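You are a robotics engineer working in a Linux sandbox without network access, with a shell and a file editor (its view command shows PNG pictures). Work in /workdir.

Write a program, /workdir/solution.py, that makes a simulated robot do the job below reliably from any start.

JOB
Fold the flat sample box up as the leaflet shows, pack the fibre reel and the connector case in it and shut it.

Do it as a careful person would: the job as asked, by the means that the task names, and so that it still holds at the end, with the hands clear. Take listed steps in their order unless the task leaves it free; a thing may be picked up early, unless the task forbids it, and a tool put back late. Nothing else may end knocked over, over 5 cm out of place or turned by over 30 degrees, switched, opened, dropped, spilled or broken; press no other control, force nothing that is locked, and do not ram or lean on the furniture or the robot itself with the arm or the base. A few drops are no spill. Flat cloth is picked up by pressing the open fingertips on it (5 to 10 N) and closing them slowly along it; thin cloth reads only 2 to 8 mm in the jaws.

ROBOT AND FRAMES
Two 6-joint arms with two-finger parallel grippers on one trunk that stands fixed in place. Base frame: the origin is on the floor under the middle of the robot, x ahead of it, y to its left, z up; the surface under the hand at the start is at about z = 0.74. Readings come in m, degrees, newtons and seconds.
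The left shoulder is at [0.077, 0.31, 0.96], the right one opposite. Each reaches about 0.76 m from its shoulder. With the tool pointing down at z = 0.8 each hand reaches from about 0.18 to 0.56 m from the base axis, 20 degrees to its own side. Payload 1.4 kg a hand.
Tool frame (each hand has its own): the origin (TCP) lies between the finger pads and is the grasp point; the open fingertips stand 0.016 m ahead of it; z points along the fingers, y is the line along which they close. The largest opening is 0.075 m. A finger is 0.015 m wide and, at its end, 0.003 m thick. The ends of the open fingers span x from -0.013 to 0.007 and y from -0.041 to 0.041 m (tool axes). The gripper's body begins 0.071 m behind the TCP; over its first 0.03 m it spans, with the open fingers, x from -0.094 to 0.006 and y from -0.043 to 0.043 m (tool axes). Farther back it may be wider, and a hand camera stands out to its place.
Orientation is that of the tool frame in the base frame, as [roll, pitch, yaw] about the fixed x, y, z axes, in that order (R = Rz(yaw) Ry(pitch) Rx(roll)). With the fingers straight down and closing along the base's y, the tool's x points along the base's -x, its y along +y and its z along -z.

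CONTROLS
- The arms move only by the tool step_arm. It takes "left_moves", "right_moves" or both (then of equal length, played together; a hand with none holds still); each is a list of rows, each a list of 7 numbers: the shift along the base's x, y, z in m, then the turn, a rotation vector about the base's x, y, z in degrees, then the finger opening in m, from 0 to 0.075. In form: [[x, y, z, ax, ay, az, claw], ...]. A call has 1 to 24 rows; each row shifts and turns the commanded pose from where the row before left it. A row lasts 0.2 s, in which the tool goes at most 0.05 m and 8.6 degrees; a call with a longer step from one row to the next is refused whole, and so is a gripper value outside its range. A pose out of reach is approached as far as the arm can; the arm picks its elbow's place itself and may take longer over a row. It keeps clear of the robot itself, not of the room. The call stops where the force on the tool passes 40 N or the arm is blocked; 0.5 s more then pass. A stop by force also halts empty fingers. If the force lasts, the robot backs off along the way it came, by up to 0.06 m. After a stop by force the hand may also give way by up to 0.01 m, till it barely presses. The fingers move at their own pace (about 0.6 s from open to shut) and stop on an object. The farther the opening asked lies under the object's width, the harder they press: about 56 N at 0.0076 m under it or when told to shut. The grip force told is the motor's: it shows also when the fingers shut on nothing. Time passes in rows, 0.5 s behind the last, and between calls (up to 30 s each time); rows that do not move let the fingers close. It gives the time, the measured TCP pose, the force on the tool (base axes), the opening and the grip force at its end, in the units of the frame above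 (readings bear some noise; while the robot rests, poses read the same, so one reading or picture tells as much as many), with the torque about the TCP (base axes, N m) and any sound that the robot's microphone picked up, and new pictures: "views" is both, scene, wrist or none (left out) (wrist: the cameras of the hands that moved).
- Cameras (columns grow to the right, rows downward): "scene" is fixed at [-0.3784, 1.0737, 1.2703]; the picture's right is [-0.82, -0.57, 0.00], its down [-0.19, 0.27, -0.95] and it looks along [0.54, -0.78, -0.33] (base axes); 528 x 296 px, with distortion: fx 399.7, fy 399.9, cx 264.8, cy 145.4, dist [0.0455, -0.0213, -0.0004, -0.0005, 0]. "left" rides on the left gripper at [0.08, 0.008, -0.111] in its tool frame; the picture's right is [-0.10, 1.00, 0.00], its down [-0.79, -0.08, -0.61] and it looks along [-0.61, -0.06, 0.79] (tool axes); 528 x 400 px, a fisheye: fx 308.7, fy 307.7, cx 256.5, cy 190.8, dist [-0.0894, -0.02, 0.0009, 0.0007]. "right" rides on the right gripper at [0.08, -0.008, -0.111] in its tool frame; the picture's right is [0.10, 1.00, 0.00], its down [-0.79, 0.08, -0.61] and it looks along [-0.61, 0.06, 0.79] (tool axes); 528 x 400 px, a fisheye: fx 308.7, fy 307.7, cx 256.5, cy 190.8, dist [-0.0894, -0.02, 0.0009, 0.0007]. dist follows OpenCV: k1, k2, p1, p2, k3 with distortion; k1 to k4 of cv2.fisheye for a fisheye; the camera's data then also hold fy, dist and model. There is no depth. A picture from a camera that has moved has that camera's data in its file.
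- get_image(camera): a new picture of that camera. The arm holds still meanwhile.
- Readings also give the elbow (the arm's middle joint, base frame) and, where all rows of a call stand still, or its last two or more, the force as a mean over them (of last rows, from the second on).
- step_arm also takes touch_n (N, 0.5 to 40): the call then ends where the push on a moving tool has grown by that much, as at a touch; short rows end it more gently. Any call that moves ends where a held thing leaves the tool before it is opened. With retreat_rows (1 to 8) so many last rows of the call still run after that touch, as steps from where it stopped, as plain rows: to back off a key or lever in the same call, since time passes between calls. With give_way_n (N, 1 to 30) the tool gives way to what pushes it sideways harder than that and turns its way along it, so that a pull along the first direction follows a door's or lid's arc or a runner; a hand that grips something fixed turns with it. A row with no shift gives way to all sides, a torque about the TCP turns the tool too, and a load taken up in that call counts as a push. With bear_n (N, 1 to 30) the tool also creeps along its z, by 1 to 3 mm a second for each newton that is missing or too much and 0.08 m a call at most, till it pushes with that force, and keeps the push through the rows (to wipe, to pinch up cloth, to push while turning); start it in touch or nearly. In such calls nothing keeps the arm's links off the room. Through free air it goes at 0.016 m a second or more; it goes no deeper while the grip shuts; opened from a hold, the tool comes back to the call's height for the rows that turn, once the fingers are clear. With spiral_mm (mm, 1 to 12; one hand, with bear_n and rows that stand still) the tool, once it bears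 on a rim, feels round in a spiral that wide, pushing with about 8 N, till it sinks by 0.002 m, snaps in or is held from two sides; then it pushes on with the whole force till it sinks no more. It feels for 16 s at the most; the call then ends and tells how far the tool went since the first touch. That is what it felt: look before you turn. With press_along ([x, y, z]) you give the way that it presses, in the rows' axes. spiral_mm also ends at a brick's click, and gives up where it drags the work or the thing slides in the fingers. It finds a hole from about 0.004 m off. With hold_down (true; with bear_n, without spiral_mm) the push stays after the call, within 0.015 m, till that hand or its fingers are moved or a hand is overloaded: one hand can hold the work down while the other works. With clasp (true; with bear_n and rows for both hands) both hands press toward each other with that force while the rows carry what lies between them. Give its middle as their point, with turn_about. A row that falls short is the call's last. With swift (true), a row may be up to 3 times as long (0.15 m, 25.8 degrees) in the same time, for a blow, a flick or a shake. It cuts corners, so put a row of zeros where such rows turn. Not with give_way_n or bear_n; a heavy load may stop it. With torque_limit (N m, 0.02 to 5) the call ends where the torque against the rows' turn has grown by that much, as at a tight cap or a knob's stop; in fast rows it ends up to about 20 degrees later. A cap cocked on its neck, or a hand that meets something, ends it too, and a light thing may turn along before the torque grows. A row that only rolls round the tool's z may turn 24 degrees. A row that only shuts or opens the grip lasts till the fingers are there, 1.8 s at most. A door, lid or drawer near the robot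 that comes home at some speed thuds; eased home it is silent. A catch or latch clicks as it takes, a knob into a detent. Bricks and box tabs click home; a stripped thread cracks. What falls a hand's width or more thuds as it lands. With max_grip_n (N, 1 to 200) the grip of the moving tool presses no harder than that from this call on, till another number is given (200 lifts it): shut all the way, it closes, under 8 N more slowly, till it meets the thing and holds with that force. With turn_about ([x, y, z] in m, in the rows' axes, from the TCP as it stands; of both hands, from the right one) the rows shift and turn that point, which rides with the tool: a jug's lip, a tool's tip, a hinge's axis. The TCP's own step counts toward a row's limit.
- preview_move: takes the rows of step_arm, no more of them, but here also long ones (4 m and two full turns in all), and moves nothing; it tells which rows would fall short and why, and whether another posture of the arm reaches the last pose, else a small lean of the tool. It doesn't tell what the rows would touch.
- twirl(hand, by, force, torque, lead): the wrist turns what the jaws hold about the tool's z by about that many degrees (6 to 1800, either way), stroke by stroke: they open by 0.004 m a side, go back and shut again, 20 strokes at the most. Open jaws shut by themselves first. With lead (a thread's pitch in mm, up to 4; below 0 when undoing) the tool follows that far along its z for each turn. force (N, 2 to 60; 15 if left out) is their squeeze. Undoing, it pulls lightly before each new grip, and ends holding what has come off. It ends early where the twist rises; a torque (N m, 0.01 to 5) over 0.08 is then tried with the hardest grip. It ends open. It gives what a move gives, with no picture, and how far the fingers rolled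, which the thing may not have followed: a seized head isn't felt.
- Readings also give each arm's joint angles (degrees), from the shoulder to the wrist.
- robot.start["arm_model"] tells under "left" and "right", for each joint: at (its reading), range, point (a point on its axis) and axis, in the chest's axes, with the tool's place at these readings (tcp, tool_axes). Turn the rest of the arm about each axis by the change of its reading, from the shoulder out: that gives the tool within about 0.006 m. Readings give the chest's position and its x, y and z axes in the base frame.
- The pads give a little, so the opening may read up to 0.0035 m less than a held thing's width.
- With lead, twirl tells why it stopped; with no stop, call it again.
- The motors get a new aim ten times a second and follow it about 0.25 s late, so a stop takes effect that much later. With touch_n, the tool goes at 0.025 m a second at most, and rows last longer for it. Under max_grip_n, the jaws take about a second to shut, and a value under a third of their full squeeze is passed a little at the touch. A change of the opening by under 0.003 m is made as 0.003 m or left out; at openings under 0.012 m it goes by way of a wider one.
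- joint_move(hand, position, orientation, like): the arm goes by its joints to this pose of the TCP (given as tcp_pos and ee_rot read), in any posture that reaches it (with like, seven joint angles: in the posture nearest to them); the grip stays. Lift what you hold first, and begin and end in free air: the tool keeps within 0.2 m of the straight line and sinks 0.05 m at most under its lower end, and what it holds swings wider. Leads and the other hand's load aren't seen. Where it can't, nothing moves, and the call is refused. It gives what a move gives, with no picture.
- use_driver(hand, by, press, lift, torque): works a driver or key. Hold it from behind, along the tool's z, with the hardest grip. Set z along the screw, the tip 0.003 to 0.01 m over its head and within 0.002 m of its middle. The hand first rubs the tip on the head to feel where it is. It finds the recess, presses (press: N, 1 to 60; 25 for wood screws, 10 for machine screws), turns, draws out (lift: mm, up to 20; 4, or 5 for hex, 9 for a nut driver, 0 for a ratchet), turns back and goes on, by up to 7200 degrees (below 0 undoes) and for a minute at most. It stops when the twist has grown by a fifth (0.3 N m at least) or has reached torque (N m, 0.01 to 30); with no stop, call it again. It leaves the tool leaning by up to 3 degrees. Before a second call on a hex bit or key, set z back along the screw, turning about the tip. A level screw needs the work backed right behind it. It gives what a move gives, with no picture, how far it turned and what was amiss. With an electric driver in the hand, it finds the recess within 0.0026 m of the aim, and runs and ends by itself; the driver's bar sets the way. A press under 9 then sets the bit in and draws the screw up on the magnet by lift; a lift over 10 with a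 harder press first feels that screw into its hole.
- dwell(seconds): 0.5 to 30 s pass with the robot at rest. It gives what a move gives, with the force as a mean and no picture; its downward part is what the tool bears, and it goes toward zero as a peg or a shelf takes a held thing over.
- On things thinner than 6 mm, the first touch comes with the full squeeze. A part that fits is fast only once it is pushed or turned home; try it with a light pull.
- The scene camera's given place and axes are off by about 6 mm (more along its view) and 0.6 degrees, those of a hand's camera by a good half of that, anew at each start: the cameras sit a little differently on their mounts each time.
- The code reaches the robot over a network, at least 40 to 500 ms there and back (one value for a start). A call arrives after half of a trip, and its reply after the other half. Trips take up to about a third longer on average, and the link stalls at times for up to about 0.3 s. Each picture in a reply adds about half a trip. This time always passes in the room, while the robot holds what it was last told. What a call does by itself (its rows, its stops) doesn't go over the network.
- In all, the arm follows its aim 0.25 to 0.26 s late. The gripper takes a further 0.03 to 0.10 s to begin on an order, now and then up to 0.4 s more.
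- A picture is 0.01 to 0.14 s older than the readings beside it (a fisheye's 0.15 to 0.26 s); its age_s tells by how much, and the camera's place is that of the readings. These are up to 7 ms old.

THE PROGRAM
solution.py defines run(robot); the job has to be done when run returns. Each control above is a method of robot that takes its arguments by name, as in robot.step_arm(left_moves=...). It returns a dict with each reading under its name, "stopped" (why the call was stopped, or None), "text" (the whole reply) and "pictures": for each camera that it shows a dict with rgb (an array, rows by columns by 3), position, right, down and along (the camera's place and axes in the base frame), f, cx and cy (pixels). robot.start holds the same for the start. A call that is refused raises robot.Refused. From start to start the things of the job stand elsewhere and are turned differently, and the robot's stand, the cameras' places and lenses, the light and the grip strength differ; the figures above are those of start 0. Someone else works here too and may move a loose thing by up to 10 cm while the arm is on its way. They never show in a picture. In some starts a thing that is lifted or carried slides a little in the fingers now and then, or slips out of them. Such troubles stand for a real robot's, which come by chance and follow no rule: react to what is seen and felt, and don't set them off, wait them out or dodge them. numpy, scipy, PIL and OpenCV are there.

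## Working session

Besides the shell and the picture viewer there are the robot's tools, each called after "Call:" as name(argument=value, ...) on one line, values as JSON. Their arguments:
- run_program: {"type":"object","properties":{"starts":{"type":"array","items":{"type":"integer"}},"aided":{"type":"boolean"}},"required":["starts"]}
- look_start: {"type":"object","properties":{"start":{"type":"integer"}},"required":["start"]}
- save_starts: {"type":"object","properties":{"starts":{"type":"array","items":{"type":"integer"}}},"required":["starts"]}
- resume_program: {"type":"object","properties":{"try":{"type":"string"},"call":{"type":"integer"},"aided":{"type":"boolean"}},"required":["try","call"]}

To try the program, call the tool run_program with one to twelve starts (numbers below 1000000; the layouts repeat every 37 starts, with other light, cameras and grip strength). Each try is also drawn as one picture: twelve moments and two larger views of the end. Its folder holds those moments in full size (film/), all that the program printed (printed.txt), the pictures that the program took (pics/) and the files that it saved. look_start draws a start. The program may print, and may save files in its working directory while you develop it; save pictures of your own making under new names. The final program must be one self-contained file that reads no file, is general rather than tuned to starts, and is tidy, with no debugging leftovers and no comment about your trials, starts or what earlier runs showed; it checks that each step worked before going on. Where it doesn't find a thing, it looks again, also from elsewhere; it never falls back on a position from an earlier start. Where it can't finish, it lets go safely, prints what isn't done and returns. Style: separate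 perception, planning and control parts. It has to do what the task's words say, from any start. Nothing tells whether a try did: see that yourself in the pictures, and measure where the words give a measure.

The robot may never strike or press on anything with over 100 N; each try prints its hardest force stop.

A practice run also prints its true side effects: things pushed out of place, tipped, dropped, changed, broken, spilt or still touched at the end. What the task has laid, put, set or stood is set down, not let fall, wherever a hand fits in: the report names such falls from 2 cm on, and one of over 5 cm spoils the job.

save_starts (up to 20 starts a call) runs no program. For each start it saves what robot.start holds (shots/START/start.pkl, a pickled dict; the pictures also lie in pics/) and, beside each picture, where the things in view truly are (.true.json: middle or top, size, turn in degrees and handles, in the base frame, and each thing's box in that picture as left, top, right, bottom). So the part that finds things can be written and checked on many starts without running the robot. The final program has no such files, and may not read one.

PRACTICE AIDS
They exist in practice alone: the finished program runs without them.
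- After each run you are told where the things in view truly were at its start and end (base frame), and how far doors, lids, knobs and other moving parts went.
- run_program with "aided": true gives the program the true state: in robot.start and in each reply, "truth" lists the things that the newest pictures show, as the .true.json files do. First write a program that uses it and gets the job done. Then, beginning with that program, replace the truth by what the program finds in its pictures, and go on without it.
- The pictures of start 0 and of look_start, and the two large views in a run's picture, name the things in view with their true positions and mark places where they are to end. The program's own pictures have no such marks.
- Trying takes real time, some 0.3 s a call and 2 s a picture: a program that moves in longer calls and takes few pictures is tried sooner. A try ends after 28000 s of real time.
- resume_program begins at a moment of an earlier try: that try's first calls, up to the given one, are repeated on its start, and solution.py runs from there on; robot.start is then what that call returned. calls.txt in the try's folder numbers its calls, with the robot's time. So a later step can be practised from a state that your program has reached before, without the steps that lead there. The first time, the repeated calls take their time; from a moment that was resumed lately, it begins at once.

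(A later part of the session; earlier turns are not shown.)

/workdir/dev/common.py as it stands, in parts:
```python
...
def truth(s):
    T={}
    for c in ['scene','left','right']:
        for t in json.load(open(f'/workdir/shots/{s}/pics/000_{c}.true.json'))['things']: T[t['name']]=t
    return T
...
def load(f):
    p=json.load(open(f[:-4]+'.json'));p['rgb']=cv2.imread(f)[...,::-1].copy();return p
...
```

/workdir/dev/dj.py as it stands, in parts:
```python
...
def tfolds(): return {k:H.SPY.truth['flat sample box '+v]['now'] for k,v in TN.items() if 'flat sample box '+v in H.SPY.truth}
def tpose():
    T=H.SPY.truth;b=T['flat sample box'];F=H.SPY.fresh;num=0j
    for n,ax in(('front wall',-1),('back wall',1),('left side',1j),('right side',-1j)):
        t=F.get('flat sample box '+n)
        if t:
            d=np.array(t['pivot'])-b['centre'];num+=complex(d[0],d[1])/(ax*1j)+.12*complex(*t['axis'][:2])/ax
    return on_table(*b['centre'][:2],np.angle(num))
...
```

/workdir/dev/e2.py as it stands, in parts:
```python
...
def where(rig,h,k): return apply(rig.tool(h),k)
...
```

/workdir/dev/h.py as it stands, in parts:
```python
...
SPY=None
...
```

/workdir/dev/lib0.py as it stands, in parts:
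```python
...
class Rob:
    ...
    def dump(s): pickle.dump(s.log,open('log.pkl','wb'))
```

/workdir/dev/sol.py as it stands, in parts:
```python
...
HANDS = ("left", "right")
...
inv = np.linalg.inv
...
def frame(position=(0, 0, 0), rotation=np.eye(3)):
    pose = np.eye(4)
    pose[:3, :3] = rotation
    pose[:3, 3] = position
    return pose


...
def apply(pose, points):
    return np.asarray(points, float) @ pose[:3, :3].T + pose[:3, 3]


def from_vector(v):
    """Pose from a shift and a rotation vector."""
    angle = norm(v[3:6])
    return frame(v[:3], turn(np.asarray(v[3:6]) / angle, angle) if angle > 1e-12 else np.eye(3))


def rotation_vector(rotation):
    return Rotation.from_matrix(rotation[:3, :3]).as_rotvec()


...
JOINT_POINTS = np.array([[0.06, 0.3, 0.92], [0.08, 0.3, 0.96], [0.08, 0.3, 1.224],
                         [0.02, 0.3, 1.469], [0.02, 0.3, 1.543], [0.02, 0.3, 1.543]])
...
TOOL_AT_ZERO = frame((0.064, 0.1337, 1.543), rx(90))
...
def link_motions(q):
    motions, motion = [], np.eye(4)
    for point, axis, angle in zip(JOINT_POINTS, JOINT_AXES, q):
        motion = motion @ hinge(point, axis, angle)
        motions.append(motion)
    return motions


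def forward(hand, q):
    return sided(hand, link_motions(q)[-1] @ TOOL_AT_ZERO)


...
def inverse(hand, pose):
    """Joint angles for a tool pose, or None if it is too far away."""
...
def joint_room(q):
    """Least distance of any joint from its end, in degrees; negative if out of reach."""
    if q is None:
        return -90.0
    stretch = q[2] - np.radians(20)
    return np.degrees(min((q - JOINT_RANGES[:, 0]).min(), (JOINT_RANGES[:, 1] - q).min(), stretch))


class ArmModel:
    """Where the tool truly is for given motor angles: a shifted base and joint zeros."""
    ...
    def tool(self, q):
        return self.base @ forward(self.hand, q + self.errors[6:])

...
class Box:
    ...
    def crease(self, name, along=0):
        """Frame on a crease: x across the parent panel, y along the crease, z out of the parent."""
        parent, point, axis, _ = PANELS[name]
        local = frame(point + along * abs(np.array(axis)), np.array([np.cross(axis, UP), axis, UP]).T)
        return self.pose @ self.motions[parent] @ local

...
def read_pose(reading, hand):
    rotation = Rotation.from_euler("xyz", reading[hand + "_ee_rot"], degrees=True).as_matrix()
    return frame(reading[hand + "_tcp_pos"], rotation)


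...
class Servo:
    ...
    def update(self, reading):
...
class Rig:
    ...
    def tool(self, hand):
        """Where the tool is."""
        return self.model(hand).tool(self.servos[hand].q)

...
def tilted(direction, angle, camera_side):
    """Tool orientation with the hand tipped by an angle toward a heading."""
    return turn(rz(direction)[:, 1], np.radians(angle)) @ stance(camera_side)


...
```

```bash
cd /workdir && cat > dev/tr.py <<'E'
"""tr.py RUN hand name a b : tip track in the true crease frame"""
import sys;sys.path.insert(0,'/workdir/dev')
from dj import *
import types
run=glob.glob(f'/workdir/runs/{int(sys.argv[1]):03d}_*')[0];hand=sys.argv[2];name=eval(sys.argv[3]) if sys.argv[3][0]=='(' else sys.argv[3];a,b=map(int,sys.argv[4:6])
L=pickle.load(open(run+'/log.pkl','rb'));H.SPY=types.SimpleNamespace(truth={},fresh={})
s=sys.argv[6] if len(sys.argv)>6 else '1'
off=pickle.load(open(sorted(glob.glob(f'/workdir/runs/*_start{s}/ck_start.pkl'))[-1],'rb'))[4].off
for n,f,kw,r,sv in L:
    H.SPY.fresh={t['name']:t for t in r.get('truth',[])};H.SPY.truth.update(H.SPY.fresh)
    if not a<=n<=b or f!='step_arm' or hand+'_moves' not in kw: continue
    aim,_,err,play=sv[hand];q=np.radians(np.delete(r[hand+'_joint angles'],2));M=ArmModel(hand,err)
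    C=inv(Box(off@tpose(),tfolds()).crease(name));T=M.tool(q-play);A=M.tool(aim)
    p=lambda T:(apply(C@T,(.001,0,TIP))*1000).round(1)
    print(n,len(kw[hand+'_moves']),'aim',p(A),'at',p(T),'z',np.degrees((C@T)[:2,2]).round(1),'w',round(r[hand+'_width']*1000,1),'F',(C[:3,:3]@r[hand+'_force']).round(0),'ang',tfolds()[name])
E
python3 dev/tr.py 38 left "('side',1)" 80 126
```

```text
83 13 aim [-56.8   0.   49.1] at [  -4.8 -180.3  131.5] z [-0.1 -3.2] w 0.0 F [11. -1. -1.] ang 0.0
84 12 aim [-56.8   0.   49.1] at [-59.7   3.   50.4] z [-2.2 -4.8] w 0.0 F [-1. -0.  1.] ang 0.0
85 8 aim [-51.8  -0.    7.1] at [-50.4  -4.6   1. ] z [-0.7 -5.7] w 0.0 F [-11.   4.   4.] ang -0.0
86 3 aim [-51.8  -0.    7.1] at [-49.2  -4.5   1.8] z [-0.7 -5.3] w 0.0 F [-14.   5.  -1.] ang -0.0
87 3 aim [-51.8  -0.    7.1] at [-61.8   6.5  13.5] z [-3.7 -3.7] w 0.0 F [ 2. -1. -3.] ang -0.0
88 3 aim [-51.8  -0.    7.1] at [-49.1  -3.    4.6] z [-1.2 -5.6] w 0.0 F [-11.   6.  -2.] ang -0.0
89 7 aim [-51.3   0.   -1.9] at [-46.3  -1.3  -0. ] z [-0.9 -5.4] w 0.0 F [ 7. -4.  8.] ang -0.0
90 8 aim [-46.8   0.    1.8] at [-26.8  -1.6   4.7] z [ 1.9 -6.4] w 0.0 F [-11.   3.   3.] ang -0.0
91 5 aim [-58.8   0.   11.1] at [-63.1  -6.3   9.7] z [-2.2 -5.3] w 0.0 F [14. -5.  1.] ang -0.0
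92 7 aim [-58.8   0.   56.1] at [-62.1  -3.6  61.9] z [-2.1 -5. ] w 0.0 F [ 4. -1. -3.] ang -0.0
94 5 aim [-56.8   0.   49.1] at [-59.7  -1.3  47.2] z [-1.9 -5.1] w 0.0 F [-14.   6.  -1.] ang -0.0
95 8 aim [-51.8  -0.    7.1] at [-53.3   0.7   5.8] z [-1.8 -5. ] w 0.0 F [-5.  1.  2.] ang -0.0
96 3 aim [-51.8  -0.    7.1] at [-51.4  -0.5   2.7] z [-1.7 -5.2] w 0.0 F [-13.   5.  -2.] ang -0.0
97 3 aim [-51.8  -0.    7.1] at [-48.8   0.4   4.9] z [-1. -5.] w 0.0 F [-3.  0. -4.] ang -0.0
98 3 aim [-51.8  -0.    7.1] at [-54.8   2.4   9.5] z [-2.4 -4.7] w 0.0 F [ 1. -0. -3.] ang -0.0
99 7 aim [-51.3   0.2  -1.9] at [-47.6   0.6  -2.5] z [-1.2 -5.2] w 0.0 F [ 3. -1.  7.] ang 0.0
100 8 aim [-46.7  -1.   -0.5] at [-44.    1.4   1.3] z [-1.2 -4.4] w 0.0 F [-12.   2.  -2.] ang 0.0
101 3 aim [-46.4  -0.9   4.5] at [-46.    0.2   6. ] z [-1.6 -4.5] w 0.0 F [-6. -2. -6.] ang 5.8
102 3 aim [-45.7  -1.1   9.4] at [ 8.9 -2.1  6.2] z [ 8.6 -6.8] w 0.0 F [-9.  5. -2.] ang 0.5
103 4 aim [-59.6  -1.1  15. ] at [-65.8   2.3  23.8] z [-2.6 -3.2] w 0.0 F [11. -5.  0.] ang 0.5
104 7 aim [-59.6  -1.1  60. ] at [-56.9   1.5  61.8] z [-1.1 -3.5] w 0.0 F [ 0. -0. -4.] ang 0.5
106 6 aim [-56.8   0.   49.1] at [-54.3   8.   52. ] z [-1.4 -3.4] w 0.0 F [-11.   5.   0.] ang 0.5
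107 8 aim [-51.8  -0.    7.1] at [-47.4   3.6   6.5] z [-0.7 -3.7] w 0.0 F [-2.  1.  2.] ang 0.5
108 3 aim [-51.8  -0.    7.1] at [-49.2  -0.6   8.2] z [-1.4 -4.9] w 0.0 F [11. -6. -0.] ang 0.5
109 3 aim [-51.8  -0.    7.1] at [-53.5   1.6  13.3] z [-2.1 -4.6] w 0.0 F [13. -6.  1.] ang 0.5
110 3 aim [-51.8  -0.    7.1] at [-48.8  -0.7   3.3] z [-1.3 -5. ] w 0.0 F [-8.  4.  3.] ang -0.0
111 7 aim [-51.3   0.   -1.9] at [-46.7  -0.5   0.6] z [-0.9 -5.2] w 0.0 F [10. -5.  9.] ang -0.0
112 8 aim [-46.8  -0.    1.2] at [-1.9 -4.   5.3] z [ 6.5 -7.6] w 0.0 F [-6.  3.  0.] ang -0.0
113 6 aim [-59.8  -1.   11.1] at [-64.3  -6.3   7.3] z [-2.4 -4.9] w 0.0 F [13. -5.  2.] ang 0.0
114 7 aim [-59.8  -1.   56.1] at [-63.3  -3.3  61.2] z [-2.3 -4.7] w 0.0 F [-4.  2. -3.] ang 0.0
116 5 aim [-56.8   0.   49.1] at [-57.1   4.9  53.8] z [-2.5 -4.6] w 0.0 F [-14.   6.   0.] ang 0.0
117 8 aim [-51.8  -0.    7.1] at [-51.7   0.8   6. ] z [-1.9 -4.9] w 0.0 F [-2.  1.  4.] ang 0.0
118 3 aim [-51.8   0.8   7.1] at [-48.7  -0.1   4.5] z [-1.3 -5.2] w 0.0 F [12. -7.  1.] ang 0.0
119 3 aim [-51.8   0.8   7.1] at [-52.4   2.5  10.6] z [-1.9 -4.8] w 0.0 F [12. -6.  0.] ang 0.0
120 3 aim [-51.8   0.8   7.1] at [-53.8  -0.9   9.3] z [-1.8 -5. ] w 0.0 F [0. 0. 2.] ang 0.0
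121 7 aim [-51.3   0.   -1.9] at [-50.   -0.6  -2.1] z [-1.5 -5.1] w 0.0 F [ 4. -1. 10.] ang 0.0
122 8 aim [-47.8   0.7  -1.6] at [-44.7   3.2   2.4] z [-1.8 -4.6] w 0.0 F [-11.   2.  -3.] ang 0.0
123 3 aim [-46.6  -0.1   3.4] at [-13.    0.2   9.4] z [ 4.5 -6.5] w 0.0 F [-10.   5.  -2.] ang 0.6
124 4 aim [-59.8  -0.1  11.1] at [-67.   -5.1   6. ] z [-2.1 -4.5] w 0.0 F [13. -5.  1.] ang -0.0
125 7 aim [-59.8  -0.1  56.1] at [-67.7  -2.3  63.8] z [-2.8 -4. ] w 0.0 F [-4.  3. -3.] ang -0.0
```

```bash
cd /workdir && cat > dev/jl.py <<'E'
"""jl.py RUN hand a b : joint-level track"""
import sys;sys.path.insert(0,'/workdir/dev')
from dj import *
def jlog(run,hand):
    L=pickle.load(open(glob.glob(f'/workdir/runs/{int(run):03d}_*')[0]+'/log.pkl','rb'));out=[]
    for n,f,kw,r,sv in L:
        if f=='step_arm' and hand+'_moves' in kw and sv: out.append((n,kw[hand+'_moves'],np.radians(np.delete(r[hand+'_joint angles'],2)),sv[hand],r))
    return out
if __name__=='__main__':
    hand=sys.argv[2];a,b=map(int,sys.argv[3:5]);O=jlog(sys.argv[1],hand)
    ckf=sys.argv[5];cmd=pickle.load(open(ckf,'rb'))[4].rig.servos[hand].command;q0=None;D=np.degrees
    for n,rows,q,sv,r in O:
        for w in rows: cmd=frame(cmd[:3,3]+w[:3],Rotation.from_rotvec(np.radians(w[3:6])).as_matrix()@cmd[:3,:3])
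        if a<=n<=b: print(n,len(rows),'aim-q',D(sv[0]-q).round(2),'cmd-q',D(inverse(hand,cmd)-q).round(2),'dq',D(q-q0).round(2))
        if n==b: print(D(q).round(0))
        q0=q
E
python3 dev/jl.py 38 left 84 100 runs/037_start1/ck_park.pkl
```

```text
84 12 aim-q [-0.   -0.84  2.11 -0.86 -0.21 -0.41] cmd-q [0.39 0.38 1.04 0.12 0.91 0.79] dq [ 19.8  26.5 -31.8   4.8   2.   54.4]
85 8 aim-q [ 0.13 -1.3   1.05 -1.12 -0.41 -0.58] cmd-q [ 0.52 -0.08  1.76 -2.    0.66  0.62] dq [ 0.2  0.9  9.8 -8.9  0.2  0.5]
86 3 aim-q [ 0.13 -0.5  -0.25 -0.22 -0.11 -0.48] cmd-q [ 0.77 -2.04  1.07 -1.7  -1.04  0.27] dq [ 0.  -0.8  1.3 -0.9 -0.3 -0.1]
87 3 aim-q [-0.27 -0.1   1.65  0.98  0.49  0.42] cmd-q [ 0.64 -2.04  0.59 -0.72 -0.66 -0.61] dq [ 0.4 -0.4 -1.9 -1.2 -0.6 -0.9]
88 3 aim-q [-0.17  0.   -0.35 -0.22 -0.21  0.52] cmd-q [ 0.56 -2.06  0.8   0.76  0.9  -0.15] dq [-0.1 -0.1  2.   1.2  0.7 -0.1]
89 7 aim-q [-0.33  0.51 -0.35 -1.11 -0.31  0.46] cmd-q [ 0.55  2.79  1.45 -1.64  1.64  0.17] dq [ 0.2  0.1  0.9 -0.6  0.1  0.1]
90 8 aim-q [-0.92  0.42 -0.36 -4.    0.08 -0.33] cmd-q [ 1.12  0.    1.77  5.26 -1.37 -0.99] dq [ 0.8 -1.7  2.7  2.  -0.4  1. ]
91 5 aim-q [ 0.39  0.32 -0.97  0.87 -0.31 -0.02] cmd-q [-0.13  0.93 -1.43  1.77  0.8  -0.88] dq [-1.9  3.6 -8.5  0.7  0.4 -0.9]
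92 7 aim-q [ 0.49  0.14  0.89 -0.82 -0.41  0.28] cmd-q [-0.03 -1.99  0.43  0.07  0.7  -0.57] dq [-0.2 -1.7 -8.4 10.1  0.1 -0.4]
94 5 aim-q [ 0.2  -0.64  1.01 -0.16 -0.41  0.29] cmd-q [ 0.77 -2.77  1.94 -1.25  0.68  0.53] dq [ 0.4 -0.1  3.2 -3.1  0.   0.1]
95 8 aim-q [-0.27 -0.6   1.05 -0.22 -0.31 -0.08] cmd-q [ 0.6   0.02  1.98 -1.31  0.74  0.87] dq [ 0.8  0.4  8.7 -9.1 -0.1  0.7]
96 3 aim-q [-0.27 -0.4  -0.25  0.58 -0.41 -0.28] cmd-q [ 0.42 -2.52  1.29 -0.75  0.45  0.59] dq [ 0.  -0.2  1.3 -0.8  0.1  0.2]
97 3 aim-q [-0.27 -0.2   0.05 -0.32  0.09 -0.28] cmd-q [ 0.31 -2.71 -0.41  0.58 -0.84  0.44] dq [ 0.  -0.2 -0.3  0.9 -0.5  0. ]
98 3 aim-q [-0.27  0.1   0.55  0.08  0.09 -0.28] cmd-q [ 0.23 -2.61  0.29 -0.94 -0.68  0.31] dq [ 0.  -0.3 -0.5 -0.4  0.   0. ]
99 7 aim-q [-0.33  0.31 -0.55 -0.11  0.19 -0.24] cmd-q [ 0.5   2.17  1.74 -0.65  0.27  0.74] dq [ 0.1  0.4  2.  -1.3 -0.1  0. ]
100 8 aim-q [-0.31  0.23 -0.34 -0.13  0.58 -0.42] cmd-q [ 1.68 -0.79  2.33  9.11 -2.74 -0.98] dq [ 0.2 -1.5  2.6 -1.2 -0.4  0.4]
[ 31.  67.  51.  60.  92. 106.]
```

```bash
cd /workdir && cp solution.py dev/exp_e2e.py && cat > solution.py <<'E'
import sys; sys.path.insert(0,'/workdir/dev')
from h import *
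def run(robot):
    rng=np.random.default_rng(2);cmd={h:read_pose(robot.start,h) for h in HANDS};out=[]
    def go(T,n,ease=(.7,.4,.15,0)):
        sp=np.r_[.5,np.ones(n),ease];sh=np.cumsum(sp)/sp.sum();rows={}
        for h in HANDS:
            a,b=inverse(h,cmd[h]),T[h];rows[h+'_moves']=[]
            for t in sh:
                P=forward(h,a+t*(b-a));rows[h+'_moves'].append([float(v) for v in(*(P[:3,3]-cmd[h][:3,3]),*np.degrees(rotation_vector(P@inv(cmd[h]))),.04)]);cmd[h]=P
        r=robot.step_arm(**rows)
        if r['stopped'] or 'out of reach' in r['text']: raise SystemExit(r['text'][:300])
        out.append(({h:cmd[h].copy() for h in HANDS},{k:v for k,v in r.items() if k!='text'}))
    try:
      for i in range(9):
        T={}
        for h,s in(('left',1),('right',-1)):
            while True:
                P=frame((rng.uniform(.3,.53),s*rng.uniform(.17,.36),rng.uniform(.85,.92)),tilted(s*rng.uniform(40,180),rng.uniform(0,25),s*rng.uniform(110,200)));q=inverse(h,P)
                if joint_room(q)>14 and P[0,3]<.5: T[h]=q;break
        go(T,17)
        for j in range(5):
            go({h:T[h]+np.radians(rng.choice([-1,1],6)*rng.uniform(1.6,2.6,6))*(1,1,1.3,1,1,1) for h in HANDS},4)
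    finally: pickle.dump((robot.start['left_tcp_pos'],out),open('fr.pkl','wb'))
E
```

```text
(no output)
```

Call:
run_program(starts=[1,14,25], aided=true)

```text
start 1: the program ran to its end; ended at 153 s after 54 calls; force stops 0; side effects: none; picture: runs/039_start1/film.png
truly, at the start (base frame, m): flat sample box middle [0.434, 0.067, 0.741], turned -3.0 degrees; fibre reel middle [0.481, -0.137, 0.753], turned -35.0 degrees; flat sample box inside top [0.435, 0.068, 0.743], turned -3.0 degrees; connector case middle [0.465, -0.249, 0.752], turned 51.0 degrees; flat sample box left side middle [0.326, 0.072, 0.741], turned to 0.0 degrees (shut 90.0, open 0.0); flat sample box left back ear middle [0.332, 0.17, 0.741], turned to 0.0 degrees (shut 90.0, open 0.0); flat sample box back wall middle [0.44, 0.165, 0.741], turned to -0.0 degrees (shut 90.0, open 0.0); flat sample box left front ear middle [0.321, -0.028, 0.741], turned to -0.0 degrees (shut 90.0, open 0.0); flat sample box left lid wing middle [0.347, 0.266, 0.741], turned to 0.0 degrees (shut 90.0, open 0.0); flat sample box front wall middle [0.429, -0.032, 0.741], turned to -0.0 degrees (shut 90.0, open 0.0); flat sample box lid middle [0.445, 0.258, 0.741], turned to 0.0 degrees (shut 90.0, open 0.0); flat sample box wall top middle [0.428, -0.056, 0.741], turned to -0.0 degrees (shut 90.0, open 0.0); flat sample box inner wall middle [0.427, -0.081, 0.741], turned to 0.0 degrees (shut 90.0, open 0.0); flat sample box right side middle [0.542, 0.061, 0.741], turned to 0.0 degrees (shut 90.0, open 0.0); flat sample box right back ear middle [0.547, 0.158, 0.741], turned to 0.0 degrees (shut 90.0, open 0.0); flat sample box lid flap middle [0.449, 0.346, 0.741], turned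 to 0.0 degrees (shut 90.0, open 0.0)
truly, at the end (base frame, m): flat sample box middle [0.434, 0.067, 0.741], turned -3.0 degrees; fibre reel middle [0.481, -0.137, 0.753], turned -35.0 degrees; flat sample box inside top [0.435, 0.068, 0.743], turned -3.0 degrees; connector case middle [0.465, -0.249, 0.752], turned 51.0 degrees; flat sample box lid flap middle [0.449, 0.346, 0.741], turned to 0.0 degrees (shut 90.0, open 0.0); flat sample box lid middle [0.445, 0.258, 0.741], turned to 0.0 degrees (shut 90.0, open 0.0); flat sample box left lid wing middle [0.347, 0.266, 0.741], turned to 0.0 degrees (shut 90.0, open 0.0); flat sample box inner wall middle [0.427, -0.081, 0.741], turned to 0.0 degrees (shut 90.0, open 0.0); flat sample box wall top middle [0.428, -0.056, 0.741], turned to -0.0 degrees (shut 90.0, open 0.0); flat sample box right lid wing middle [0.543, 0.255, 0.741], turned to 0.0 degrees (shut 90.0, open 0.0); flat sample box front wall middle [0.429, -0.032, 0.741], turned to -0.0 degrees (shut 90.0, open 0.0); flat sample box back wall middle [0.44, 0.165, 0.741], turned to -0.0 degrees (shut 90.0, open 0.0); flat sample box left back ear middle [0.332, 0.17, 0.741], turned to 0.0 degrees (shut 90.0, open 0.0); flat sample box left front ear middle [0.321, -0.028, 0.741], turned to -0.0 degrees (shut 90.0, open 0.0); flat sample box right front ear middle [0.537, -0.039, 0.741], turned to -0.0 degrees (shut 90.0, open 0.0); flat sample box right back ear middle [0.547, 0.158, 0.741], turned to 0.0 degrees (shut 90.0, open 0.0)
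truly, parts that move: flat sample box left side turns from 90 (shut) to 0 (open) degrees: 0 at the start, 0 to 0 on the way, 0 at the end; flat sample box left back ear turns from 90 (shut) to 0 (open) degrees: 0 at the start, 0 to 0 on the way, 0 at the end; flat sample box back wall turns from 90 (shut) to 0 (open) degrees: -0 at the start, -0 to -0 on the way, -0 at the end; flat sample box left front ear turns from 90 (shut) to 0 (open) degrees: -0 at the start, -0 to -0 on the way, -0 at the end; flat sample box left lid wing turns from 90 (shut) to 0 (open) degrees: 0 at the start, 0 to 0 on the way, 0 at the end; flat sample box front wall turns from 90 (shut) to 0 (open) degrees: -0 at the start, -0 to -0 on the way, -0 at the end; flat sample box lid turns from 90 (shut) to 0 (open) degrees: 0 at the start, 0 to 0 on the way, 0 at the end; flat sample box wall top turns from 90 (shut) to 0 (open) degrees: -0 at the start, -0 to -0 on the way, -0 at the end

start 14: the program ran to its end; ended at 163 s after 54 calls; force stops 0; side effects: none; picture: runs/039_start14/film.png
truly, at the start (base frame, m): flat sample box middle [0.501, 0.236, 0.741], turned -156.0 degrees; fibre reel middle [0.53, -0.122, 0.753], turned -45.0 degrees; flat sample box inside top [0.502, 0.235, 0.743], turned -156.0 degrees; connector case middle [0.71, -0.162, 0.752], turned -61.0 degrees; flat sample box inner wall middle [0.441, 0.371, 0.741], turned to 0.0 degrees (shut 90.0, open 0.0); flat sample box wall top middle [0.451, 0.348, 0.741], turned to -0.0 degrees (shut 90.0, open 0.0); flat sample box right front ear middle [0.362, 0.283, 0.741], turned to -0.0 degrees (shut 90.0, open 0.0); flat sample box front wall middle [0.461, 0.326, 0.741], turned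 to -0.0 degrees (shut 90.0, open 0.0); flat sample box left front ear middle [0.559, 0.372, 0.741], turned to -0.0 degrees (shut 90.0, open 0.0); flat sample box right side middle [0.403, 0.192, 0.741], turned to 0.0 degrees (shut 90.0, open 0.0); flat sample box left side middle [0.6, 0.28, 0.741], turned to 0.0 degrees (shut 90.0, open 0.0)
truly, at the end (base frame, m): flat sample box middle [0.501, 0.236, 0.741], turned -156.0 degrees; fibre reel middle [0.53, -0.122, 0.753], turned -45.0 degrees; flat sample box inside top [0.502, 0.235, 0.743], turned -156.0 degrees; connector case middle [0.71, -0.162, 0.752], turned -61.0 degrees; flat sample box wall top middle [0.451, 0.348, 0.741], turned to -0.0 degrees (shut 90.0, open 0.0); flat sample box front wall middle [0.461, 0.326, 0.741], turned to -0.0 degrees (shut 90.0, open 0.0); flat sample box inner wall middle [0.441, 0.371, 0.741], turned to 0.0 degrees (shut 90.0, open 0.0); flat sample box right front ear middle [0.362, 0.283, 0.741], turned to -0.0 degrees (shut 90.0, open 0.0); flat sample box right side middle [0.403, 0.192, 0.741], turned to 0.0 degrees (shut 90.0, open 0.0); flat sample box left front ear middle [0.559, 0.372, 0.741], turned to -0.0 degrees (shut 90.0, open 0.0); flat sample box left side middle [0.6, 0.28, 0.741], turned to 0.0 degrees (shut 90.0, open 0.0); flat sample box right lid wing middle [0.491, 0.019, 0.741], turned to 0.0 degrees (shut 90.0, open 0.0); flat sample box back wall middle [0.542, 0.146, 0.741], turned to -0.0 degrees (shut 90.0, open 0.0); flat sample box right back ear middle [0.443, 0.103, 0.741], turned to 0.0 degrees (shut 90.0, open 0.0); flat sample box left back ear middle [0.64, 0.191, 0.741], turned to 0.0 degrees (shut 90.0, open 0.0); flat sample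 box lid flap middle [0.616, -0.019, 0.741], turned to 0.0 degrees (shut 90.0, open 0.0)
truly, parts that move: flat sample box inner wall turns from 90 (shut) to 0 (open) degrees: 0 at the start, 0 to 0 on the way, 0 at the end; flat sample box wall top turns from 90 (shut) to 0 (open) degrees: -0 at the start, -0 to -0 on the way, -0 at the end; flat sample box right front ear turns from 90 (shut) to 0 (open) degrees: -0 at the start, -0 to -0 on the way, -0 at the end; flat sample box front wall turns from 90 (shut) to 0 (open) degrees: -0 at the start, -0 to -0 on the way, -0 at the end; flat sample box left front ear turns from 90 (shut) to 0 (open) degrees: -0 at the start, -0 to -0 on the way, -0 at the end; flat sample box right side turns from 90 (shut) to 0 (open) degrees: 0 at the start, 0 to 0 on the way, 0 at the end; flat sample box left side turns from 90 (shut) to 0 (open) degrees: 0 at the start, 0 to 0 on the way, 0 at the end; flat sample box right back ear turns from 90 (shut) to 0 (open) degrees: 0 at the start, 0 to 0 on the way, 0 at the end

start 25: the program ran to its end; ended at 161 s after 54 calls; force stops 0; side effects: none; picture: runs/039_start25/film.png
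truly, at the start (base frame, m): flat sample box middle [0.41, 0.151, 0.741], turned -173.0 degrees; fibre reel middle [0.456, -0.237, 0.753], turned 82.0 degrees; flat sample box inside top [0.411, 0.15, 0.743], turned -173.0 degrees; connector case middle [0.696, -0.118, 0.752], turned 100.0 degrees; flat sample box right side middle [0.303, 0.138, 0.741], turned to 0.0 degrees (shut 90.0, open 0.0); flat sample box right back ear middle [0.315, 0.041, 0.741], turned to 0.0 degrees (shut 90.0, open 0.0); flat sample box right front ear middle [0.291, 0.238, 0.741], turned to -0.0 degrees (shut 90.0, open 0.0); flat sample box back wall middle [0.422, 0.054, 0.741], turned to -0.0 degrees (shut 90.0, open 0.0); flat sample box front wall middle [0.399, 0.249, 0.741], turned to -0.0 degrees (shut 90.0, open 0.0); flat sample box wall top middle [0.395, 0.273, 0.741], turned to -0.0 degrees (shut 90.0, open 0.0); flat sample box right lid wing middle [0.337, -0.053, 0.741], turned to 0.0 degrees (shut 90.0, open 0.0); flat sample box inner wall middle [0.393, 0.298, 0.741], turned to 0.0 degrees (shut 90.0, open 0.0); flat sample box lid middle [0.434, -0.039, 0.741], turned to 0.0 degrees (shut 90.0, open 0.0); flat sample box left side middle [0.518, 0.164, 0.741], turned to 0.0 degrees (shut 90.0, open 0.0); flat sample box left back ear middle [0.529, 0.067, 0.741], turned to 0.0 degrees (shut 90.0, open 0.0); flat sample box left front ear middle [0.505, 0.264, 0.741], turned to -0.0 degrees (shut 90.0, open 0.0)
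truly, at the end (base frame, m): flat sample box middle [0.41, 0.151, 0.741], turned -173.0 degrees; fibre reel middle [0.456, -0.237, 0.753], turned 82.0 degrees; flat sample box inside top [0.411, 0.15, 0.743], turned -173.0 degrees; connector case middle [0.696, -0.118, 0.752], turned 100.0 degrees; flat sample box inner wall middle [0.393, 0.298, 0.741], turned to 0.0 degrees (shut 90.0, open 0.0); flat sample box wall top middle [0.395, 0.273, 0.741], turned to -0.0 degrees (shut 90.0, open 0.0); flat sample box front wall middle [0.399, 0.249, 0.741], turned to -0.0 degrees (shut 90.0, open 0.0); flat sample box lid flap middle [0.445, -0.127, 0.741], turned to 0.0 degrees (shut 90.0, open 0.0); flat sample box left front ear middle [0.505, 0.264, 0.741], turned to -0.0 degrees (shut 90.0, open 0.0); flat sample box lid middle [0.434, -0.039, 0.741], turned to 0.0 degrees (shut 90.0, open 0.0); flat sample box right front ear middle [0.291, 0.238, 0.741], turned to -0.0 degrees (shut 90.0, open 0.0); flat sample box right lid wing middle [0.337, -0.053, 0.741], turned to 0.0 degrees (shut 90.0, open 0.0); flat sample box left side middle [0.518, 0.164, 0.741], turned to 0.0 degrees (shut 90.0, open 0.0); flat sample box left lid wing middle [0.532, -0.029, 0.741], turned to 0.0 degrees (shut 90.0, open 0.0); flat sample box right side middle [0.303, 0.138, 0.741], turned to 0.0 degrees (shut 90.0, open 0.0); flat sample box back wall middle [0.422, 0.054, 0.741], turned to -0.0 degrees (shut 90.0, open 0.0)
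truly, parts that move: flat sample box right side turns from 90 (shut) to 0 (open) degrees: 0 at the start, 0 to 0 on the way, 0 at the end; flat sample box right back ear turns from 90 (shut) to 0 (open) degrees: 0 at the start, 0 to 0 on the way, 0 at the end; flat sample box right front ear turns from 90 (shut) to 0 (open) degrees: -0 at the start, -0 to -0 on the way, -0 at the end; flat sample box back wall turns from 90 (shut) to 0 (open) degrees: -0 at the start, -0 to -0 on the way, -0 at the end; flat sample box front wall turns from 90 (shut) to 0 (open) degrees: -0 at the start, -0 to -0 on the way, -0 at the end; flat sample box wall top turns from 90 (shut) to 0 (open) degrees: -0 at the start, -0 to -0 on the way, -0 at the end; flat sample box right lid wing turns from 90 (shut) to 0 (open) degrees: 0 at the start, 0 to 0 on the way, 0 at the end; flat sample box inner wall turns from 90 (shut) to 0 (open) degrees: 0 at the start, 0 to 0 on the way, 0 at the end
```

```bash
cd /workdir && cat > dev/fr.py <<'E'
from h import *
D=np.degrees
def levers(q):
    M=link_motions(q);out=np.array([np.cos(q[0]),-np.sin(q[0]),0]);P=[apply(m,p)@out for m,p in zip(M,JOINT_POINTS)];T=M[-1]@TOOL_AT_ZERO;c=apply(T,(-.03,0,-.11))@out
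    return np.array([0,.45*(P[2]-P[1])+.55*(c-P[1])-.2*(c-P[3])*0,.35*(P[3]-P[2])+.65*(c-P[2]),c-P[3],0,0])
for f in sorted(glob.glob('/workdir/runs/039_*/fr.pkl')):
    _,O=pickle.load(open(f,'rb'))
    for h in HANDS:
        Q=[]
        for c,r in O:
            q=np.radians(np.delete(r[h+'_joint angles'],2));fi=inverse(h,read_pose(r,h));Q.append(q)
        Q=np.array(Q);dq=np.diff(Q,axis=0);Q=Q[1:];C=[c[h] for c,r in O][1:];G=np.array([levers(q) for q in Q]);S=np.sign(dq)*(abs(D(dq))>.35)
        def res(x,full):
            E=D(np.array([inverse(h,frame(c[:3,3]+x[:3],from_vector(np.r_[0,0,0,x[3:6]])[:3,:3]@c[:3,:3])) for c in C])-Q)
            m=S*x[6:12]
            if full: m=m+S*abs(G)*x[12:18]+G*x[18:24]+x[24:30]*(full>1)
            return np.r_[((E-m)*(S!=0)).ravel(),x[:3]*10,x[3:6]*3,x[12:30]*.02]
        for full in(0,1):
            x=least_squares(res,np.zeros(30),args=(full,),x_scale=np.r_[[.001]*6,[.1]*24]).x;r=res(x,full)[:S.size].reshape(S.shape)
            print(f[18:26],h[0],'rms',np.sqrt((r**2).sum(0)/(S!=0).sum(0)).round(2),'d',(x[:3]*1000).round(1),D(x[3:6]).round(1),'a',x[6:12].round(2),*(['b',x[13:16].round(1),'c',x[19:22].round(1)] if full else []))
print(G.mean(0),G.std(0),(S!=0).sum(0))
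E
cd dev && python3 fr.py
```

```text
start1/f l rms [0.1  0.27 0.29 0.23 0.13 0.15] d [-1.4  0.1 -1.3] [ 0.1  0.3 -0.1] a [0.39 1.27 0.81 0.66 0.82 0.72]
start1/f l rms [0.1  0.16 0.25 0.23 0.15 0.16] d [0.7 0.  0.2] [ 0.1 -0.1 -0.1] a [0.39 0.54 1.12 0.65 0.82 0.71] b [ 3.4 -1.3  0.9] c [-0.3 -1.8 -1.9]
start1/f r rms [0.11 0.19 0.26 0.24 0.14 0.17] d [-1.3 -0.1 -1.6] [-0.1  0.2 -0. ] a [0.46 1.44 0.79 0.59 0.7  0.85]
start1/f r rms [0.11 0.16 0.24 0.21 0.14 0.17] d [-0.9 -0.1 -0.6] [-0.1  0.1 -0. ] a [ 0.46  0.77 -0.19  0.69  0.7   0.85] b [ 2.7  4.2 -5.9] c [-0.7 -0.1  4.6]
start14/ l rms [0.1  0.32 0.29 0.24 0.14 0.16] d [-1.1 -0.2 -0.9] [ 0.1  0.3 -0.1] a [0.34 1.3  0.94 0.82 0.76 0.84]
start14/ l rms [0.1  0.13 0.27 0.24 0.14 0.16] d [ 0.5 -0.4  0.1] [ 0.1  0.  -0.1] a [0.34 0.3  0.42 0.77 0.76 0.83] b [4.7 2.2 3.4] c [-0.2 -1.5 -0.2]
start14/ r rms [0.09 0.2  0.26 0.22 0.13 0.16] d [-1.4 -0.  -1.1] [-0.1  0.3 -0. ] a [0.39 1.36 0.85 0.89 0.76 0.78]
start14/ r rms [0.09 0.15 0.25 0.21 0.13 0.16] d [-1.  -0.  -0.3] [-0.1  0.1 -0. ] a [ 0.39  0.54 -0.53  0.92  0.76  0.78] b [ 3.2  5.9 -2. ] c [-0.6 -0.2  1.5]
start25/ l rms [0.14 0.3  0.4  0.22 0.15 0.18] d [-1.3  0.3 -1.5] [0.1 0.3 0. ] a [0.38 1.28 0.68 0.79 0.87 0.79]
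start25/ l rms [0.13 0.21 0.37 0.22 0.16 0.18] d [-0.1  0.2 -0.5] [0.1 0.1 0. ] a [0.38 0.55 3.12 0.78 0.88 0.79] b [  3.4 -10.1   1.3] c [-0.4 -1.2  0.6]
start25/ r rms [0.11 0.24 0.3  0.31 0.15 0.25] d [-1.4 -0.9 -1.1] [-0.2  0.3 -0. ] a [0.41 1.33 0.88 0.63 0.66 0.65]
start25/ r rms [0.11 0.21 0.29 0.3  0.14 0.25] d [-0.5 -0.8 -0.1] [-0.1  0.1 -0. ] a [0.4  0.5  0.24 0.66 0.66 0.65] b [ 3.2  2.7 -1.3] c [-0.4 -0.7  2.6]
[ 0.      0.2537  0.2365 -0.0019  0.      0.    ] [0.     0.0361 0.0101 0.0163 0.     0.    ] [40 32 37 41 36 39]
```

```bash
cd /workdir && python3 - <<'E'
import sys;sys.path.insert(0,'dev')
from jl import *
D=np.degrees
for hand in HANDS:
  S=pickle.load(open('shots/1/start.pkl','rb'));cmd=read_pose(S,hand);q0=np.zeros(6)
  for n,rows,q,sv,r in [o for o in jlog(37,hand) if o[0]<=68]+jlog(38,hand):
    for w in rows: cmd=frame(cmd[:3,3]+w[:3],Rotation.from_rotvec(np.radians(w[3:6])).as_matrix()@cmd[:3,:3])
    e=D(inverse(hand,cmd)-q);dq=D(q-q0);q0=q
    if len(rows)>8 and n<100 and hand=='left': print(n,len(rows),'q',D(q).round(0),'off',np.where(abs(dq)>2,e-np.sign(dq)*(.4,1.4,.85,.75,.8,.8),np.nan).round(1))
print(r['text'][:900])
E
```

```text
2 11 q [29. 37. 70. 83. 90. -1.] off [-0.7  0.  -2.1  0.3 -0.   nan]
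6 10 q [ 39.  34.  90.  53.  87. -33.] off [-0.  -0.7  0.1  0.1  0.1  0.1]
9 15 q [ 41.  29. 104.  25.  76.  28.] off [ 0.2 -0.2 -0.3 -0.1 -0.   0.4]
15 21 q [ 50.  42.  80.  49. 104. -55.] off [-0.2 -0.3  0.1 -0.2  0.2  0. ]
20 19 q [ 45.   6. 140.   6. 102. -16.] off [ 0.1  0.1 -0.2 -0.1  0.1  0.1]
23 13 q [ 11.   8. 122.  37.  94. -18.] off [ 0.1  nan -0.6  0.6 -0.2  0.3]
24 12 q [-16.   9. 107.  62.  88. -18.] off [-0.1  nan -0.1 -0.3  0.1  nan]
69 20 q [ 32.  39.  88.  46.  87. -60.] off [-0.   0.1 -0.4 -0.1  nan  0. ]
70 13 q [ 32.  46.  92.  36.  87. -60.] off [ nan  2.2  0.7 -0.4  nan  nan]
71 22 q [ 47.  37. 108.  30.  89. -44.] off [ 0.8  2.1  1.   0.6 -5.3  0.9]
72 11 q [ 47.  28. 106.  41.  89. -45.] off [ nan -0.4 -0.1 -0.1  nan  nan]
75 13 q [ 45.  37. 108.  29.  88. -47.] off [ nan  1.6  0.8 -1.   nan  nan]
76 10 q [ 42.  41. 101.  30.  88. -50.] off [-0.4  1.1  0.1  nan  nan -0.6]
77 11 q [ 42.  34.  96.  44.  88. -50.] off [ nan -0.3 -0.5  0.1  nan  nan]
79 24 q [-15.   9. 107.  62.  89. -17.] off [-0.2 -0.2  0.2 -0.1  nan -0.3]
83 13 q [11. 42. 68. 68. 91. 51.] off [-0.3 -0.2  0.3 -0.3  0.   0.9]
84 12 q [ 30.  68.  36.  73.  93. 105.] off [-0.  -1.   1.9 -0.6  0.1 -0. ]
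time_s: 250.9
left_tcp_pos: [0.5122, -0.0026, 0.7697]
left_ee_rot: [-176.4, 1.6, -105.1]
left_force: [-12.1, 6.4, 1.3]
left_moment: [-0.08, -0.01, 0.04]
left_width: 0.0
left_grip_force: 37.4
left_joint angles: [30.0, 70.8, 0.0, 41.2, 64.9, 92.4, 104.8]
left_elbow: [0.2931, 0.165, 1.0469]
right_tcp_pos: [0.3534, 0.0323, 0.7656]
right_ee_rot: [-150.5, 0.1, -43.8]
right_force: [2.9, 2.1, 7.3]
right_moment: [-0.01, -0.13, 0.05]
right_width: 0.0
right_grip_force: 0.0
right_joint angles: [55.9, 35.9, 0.0, 119.8, -5.0, 94.7, -81.5]
right_elbow: [0.1579, -0.155, 1.174]
left joints allow a turn about the tool's z of: [10.0, -10.0]
right joints allow a turn about the tool's z of: [210.0, -30.0]
chest position: [-0.0002, 0.0001, 0.96]
chest axes: [[1.0, 0.0, 0.0001], [0.0, 1.0, 0.0], [-0.0001, 0.0, 1.0]]
```

```bash
cd /workdir && grep -h "^pin" runs/03[2-4]_start1/printed.txt | cut -c1-330; python3 - <<'E'
import sys;sys.path.insert(0,'/workdir/dev')
from jl import *
R=[]
for run in(37,38):
  for hand in HANDS:
    for n,rows,q,sv,r in jlog(run,hand):
        T=forward(hand,q);P=read_pose(r,hand);out=np.array([np.cos(q[0]),-np.sin(q[0])*(1 if hand=='left' else -1),0]);d=P[:3,3]-T[:3,3];R.append((np.degrees(q[2]),d@out*1000,d[2]*1000))
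R=np.array(R)
for a in range(30,140,20):
    m=(R[:,0]>=a)&(R[:,0]<a+20);print(a,m.sum(),R[m,1:].mean(0).round(2),R[m,1:].std(0).round(2))
E
```

```text
pin land [-39.3   2.6] pre [-32.8   3.9] :0+0(4,33) h-1 8:1+0(7,33) h-0 18:9+0(16,33) h-0 28:0+0(118,25) h-0 38:0+0(120,28) h-0 48:0+0(121,32) h-0 50:0+0(123,33) h-0 rest:0+0(19,44) h1
pin land [-39.4   2.5] pre [-33.5   4.1] :0+0(4,34) h-0 8:3+0(8,33) h-0 18:12+0(18,34) h0 28:14+0(21,33) h0 38:0+0(116,26) h0 48:0+0(116,30) h0 50:0+0(116,30) h1 rest:0+0(16,45) h2
pin land [-39.3   2.6] pre [-33.5   4. ] :-0+0(4,34) h1 8:3+0(9,34) h1 18:1+0(24,32) h1 28:0+0(114,27) h1 38:0+0(115,30) h1 48:0+0(116,34) h1 50:0+0(119,36) h1 rest:0+0(18,44) h2
30 32 [0.   0.03] [0.24 0.3 ]
50 14 [ 0.02 -0.03] [0.21 0.22]
70 27 [0.   0.03] [0.3  0.22]
90 23 [-0.05 -0.01] [0.26 0.23]
110 28 [-0.04 -0.01] [0.25 0.25]
130 2 [0.36 0.26] [0.22 0.12]
```

```bash
cd /workdir && cut -c1-420 runs/033_start1/printed.txt | tail -14; cat runs/033_start1/solution.py | tail -15 | cut -c1-260
```

```text
resumed 031_start1/ck_dragged.pkl
hold right (115, 35, 90, 24)
sweep ['lid flap', 'lid'] -90 52
felt [5.5 1.  8.6] [-0.9 -1.5 -6.7] pin p=1 pre=4 down=4 land [-38.6   2. ] pre 0.0(35.8,0.7) 0.0(35.8,0.8) 0.0(35.7,1.0) | 0.1(35.6,1.0) 1.7(35.3,1.3) 5.9(35.3,1.3) 6.8(34.9,1.7) 10.1(34.7,1.7) 10.4(34.7,1.6) 10.6(34.7,2.0) 10.8(34.7,2.0) 11.1(34.6,1.9) 11.6(34.2,2.1) 14.5(34.8,1.7) rest 0.0
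sweep ['lid flap', 'lid'] -90 52
felt [7.2 0.7 8.6] [-2.4 -1.3 -8. ] pin p=1 pre=6 down=5 land [-39.    1.7] pre 0.0(34.6,1.0) 0.0(34.6,0.9) 0.0(34.5,1.2) | 0.1(34.4,1.5) 0.3(34.4,1.8) 1.0(34.0,1.9) 4.5(34.1,2.0) 6.9(34.0,2.0) 7.6(33.6,2.2) 9.1(34.5,1.9) 10.8(34.3,2.2) 11.5(34.3,2.3) 12.5(34.1,2.4) rest 0.0
sweep ['lid flap', 'lid'] -90 52
felt [8.3 0.7 5.6] [-3.9 -1.2 -9. ] pin p=-12 pre=8 down=7 land [-37.7   2.7] pre -0.0(33.4,2.0) 0.0(33.2,1.9) 0.0(32.7,2.0) | 0.1(33.0,2.3) 1.3(32.7,2.3) 1.8(32.7,2.8) 3.3(32.6,2.7) 6.1(32.6,3.1) 6.9(33.3,3.3) 8.7(33.4,3.2) 10.0(33.4,3.0) 10.6(33.1,3.1) 12.3(33.1,3.4) rest 0.0
sweep ['lid flap', 'lid'] -90 52
felt [8.8 1.  5.8] [-4.2 -1.  -9.3] pin p=1 pre=8 down=6 land [-39.2   1.7] pre -0.0(34.5,0.8) 0.0(34.6,0.8) 0.1(34.4,1.2) | 0.2(34.4,1.3) 1.7(34.3,1.8) 4.5(34.2,1.8) 6.8(33.8,2.0) 8.6(33.8,2.1) 11.8(33.6,2.1) 12.1(34.3,2.0) 12.2(34.4,2.3) 13.3(34.3,2.2) rest 0.0
sweep ['lid flap', 'lid'] -90 52
felt [11.3  0.9  0.6] [ -6.3  -0.9 -10.6] pin p=1 pre=11 down=7 land [-37.9   1.6] pre -0.0(33.0,1.2) 0.0(33.0,1.1) 0.0(33.0,1.5) | 0.1(33.0,1.4) 0.3(32.9,1.9) 3.5(33.0,1.9) 8.1(32.7,2.1) 8.8(32.5,2.1) 11.0(32.5,2.2) 11.3(32.4,2.1) 11.7(32.2,2.6) 12.2(33.0,2.5) 12.5(32.9,2.3) 15.2(33.0,2.6) 16.1(32.9,2.7) 18.4(32.7,2.7) 20.2(32.5,2.6) 26.8(32.7,2.7) 28.2(32.7,2.8) 30.1(32.7,2.4) 33.3(32.8,2.9) 36.9(33.2,2.6) 37.4(32.
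CK flap call 191
import sys; sys.path.insert(0,'/workdir/dev')
from e2 import *
def run(robot):
    spy,rig,label=begin(robot)
    try:
        B=boxnow(rig);H_=Hold(rig,'right',apply(B,(0,.20,CARD)),want=35)
        for p,pre,down,top in((1,4,4,12),(1,6,5,12),(-12,8,7,12),(1,8,6,13),(1,11,7,40)):
            S=Sweep(rig,'left',crease(boxnow(rig),'flap'),.035,['lid flap','lid'],p=p,cam=-90,w=.002 if p>0 else .024)
            if p>0: S.k=np.array([.001,-.004,TIP])
            S.come();pintest(S,H_,top,pre,down)
        snap('scene','left','right');ck(rig,'flap')
    finally: finish()
```

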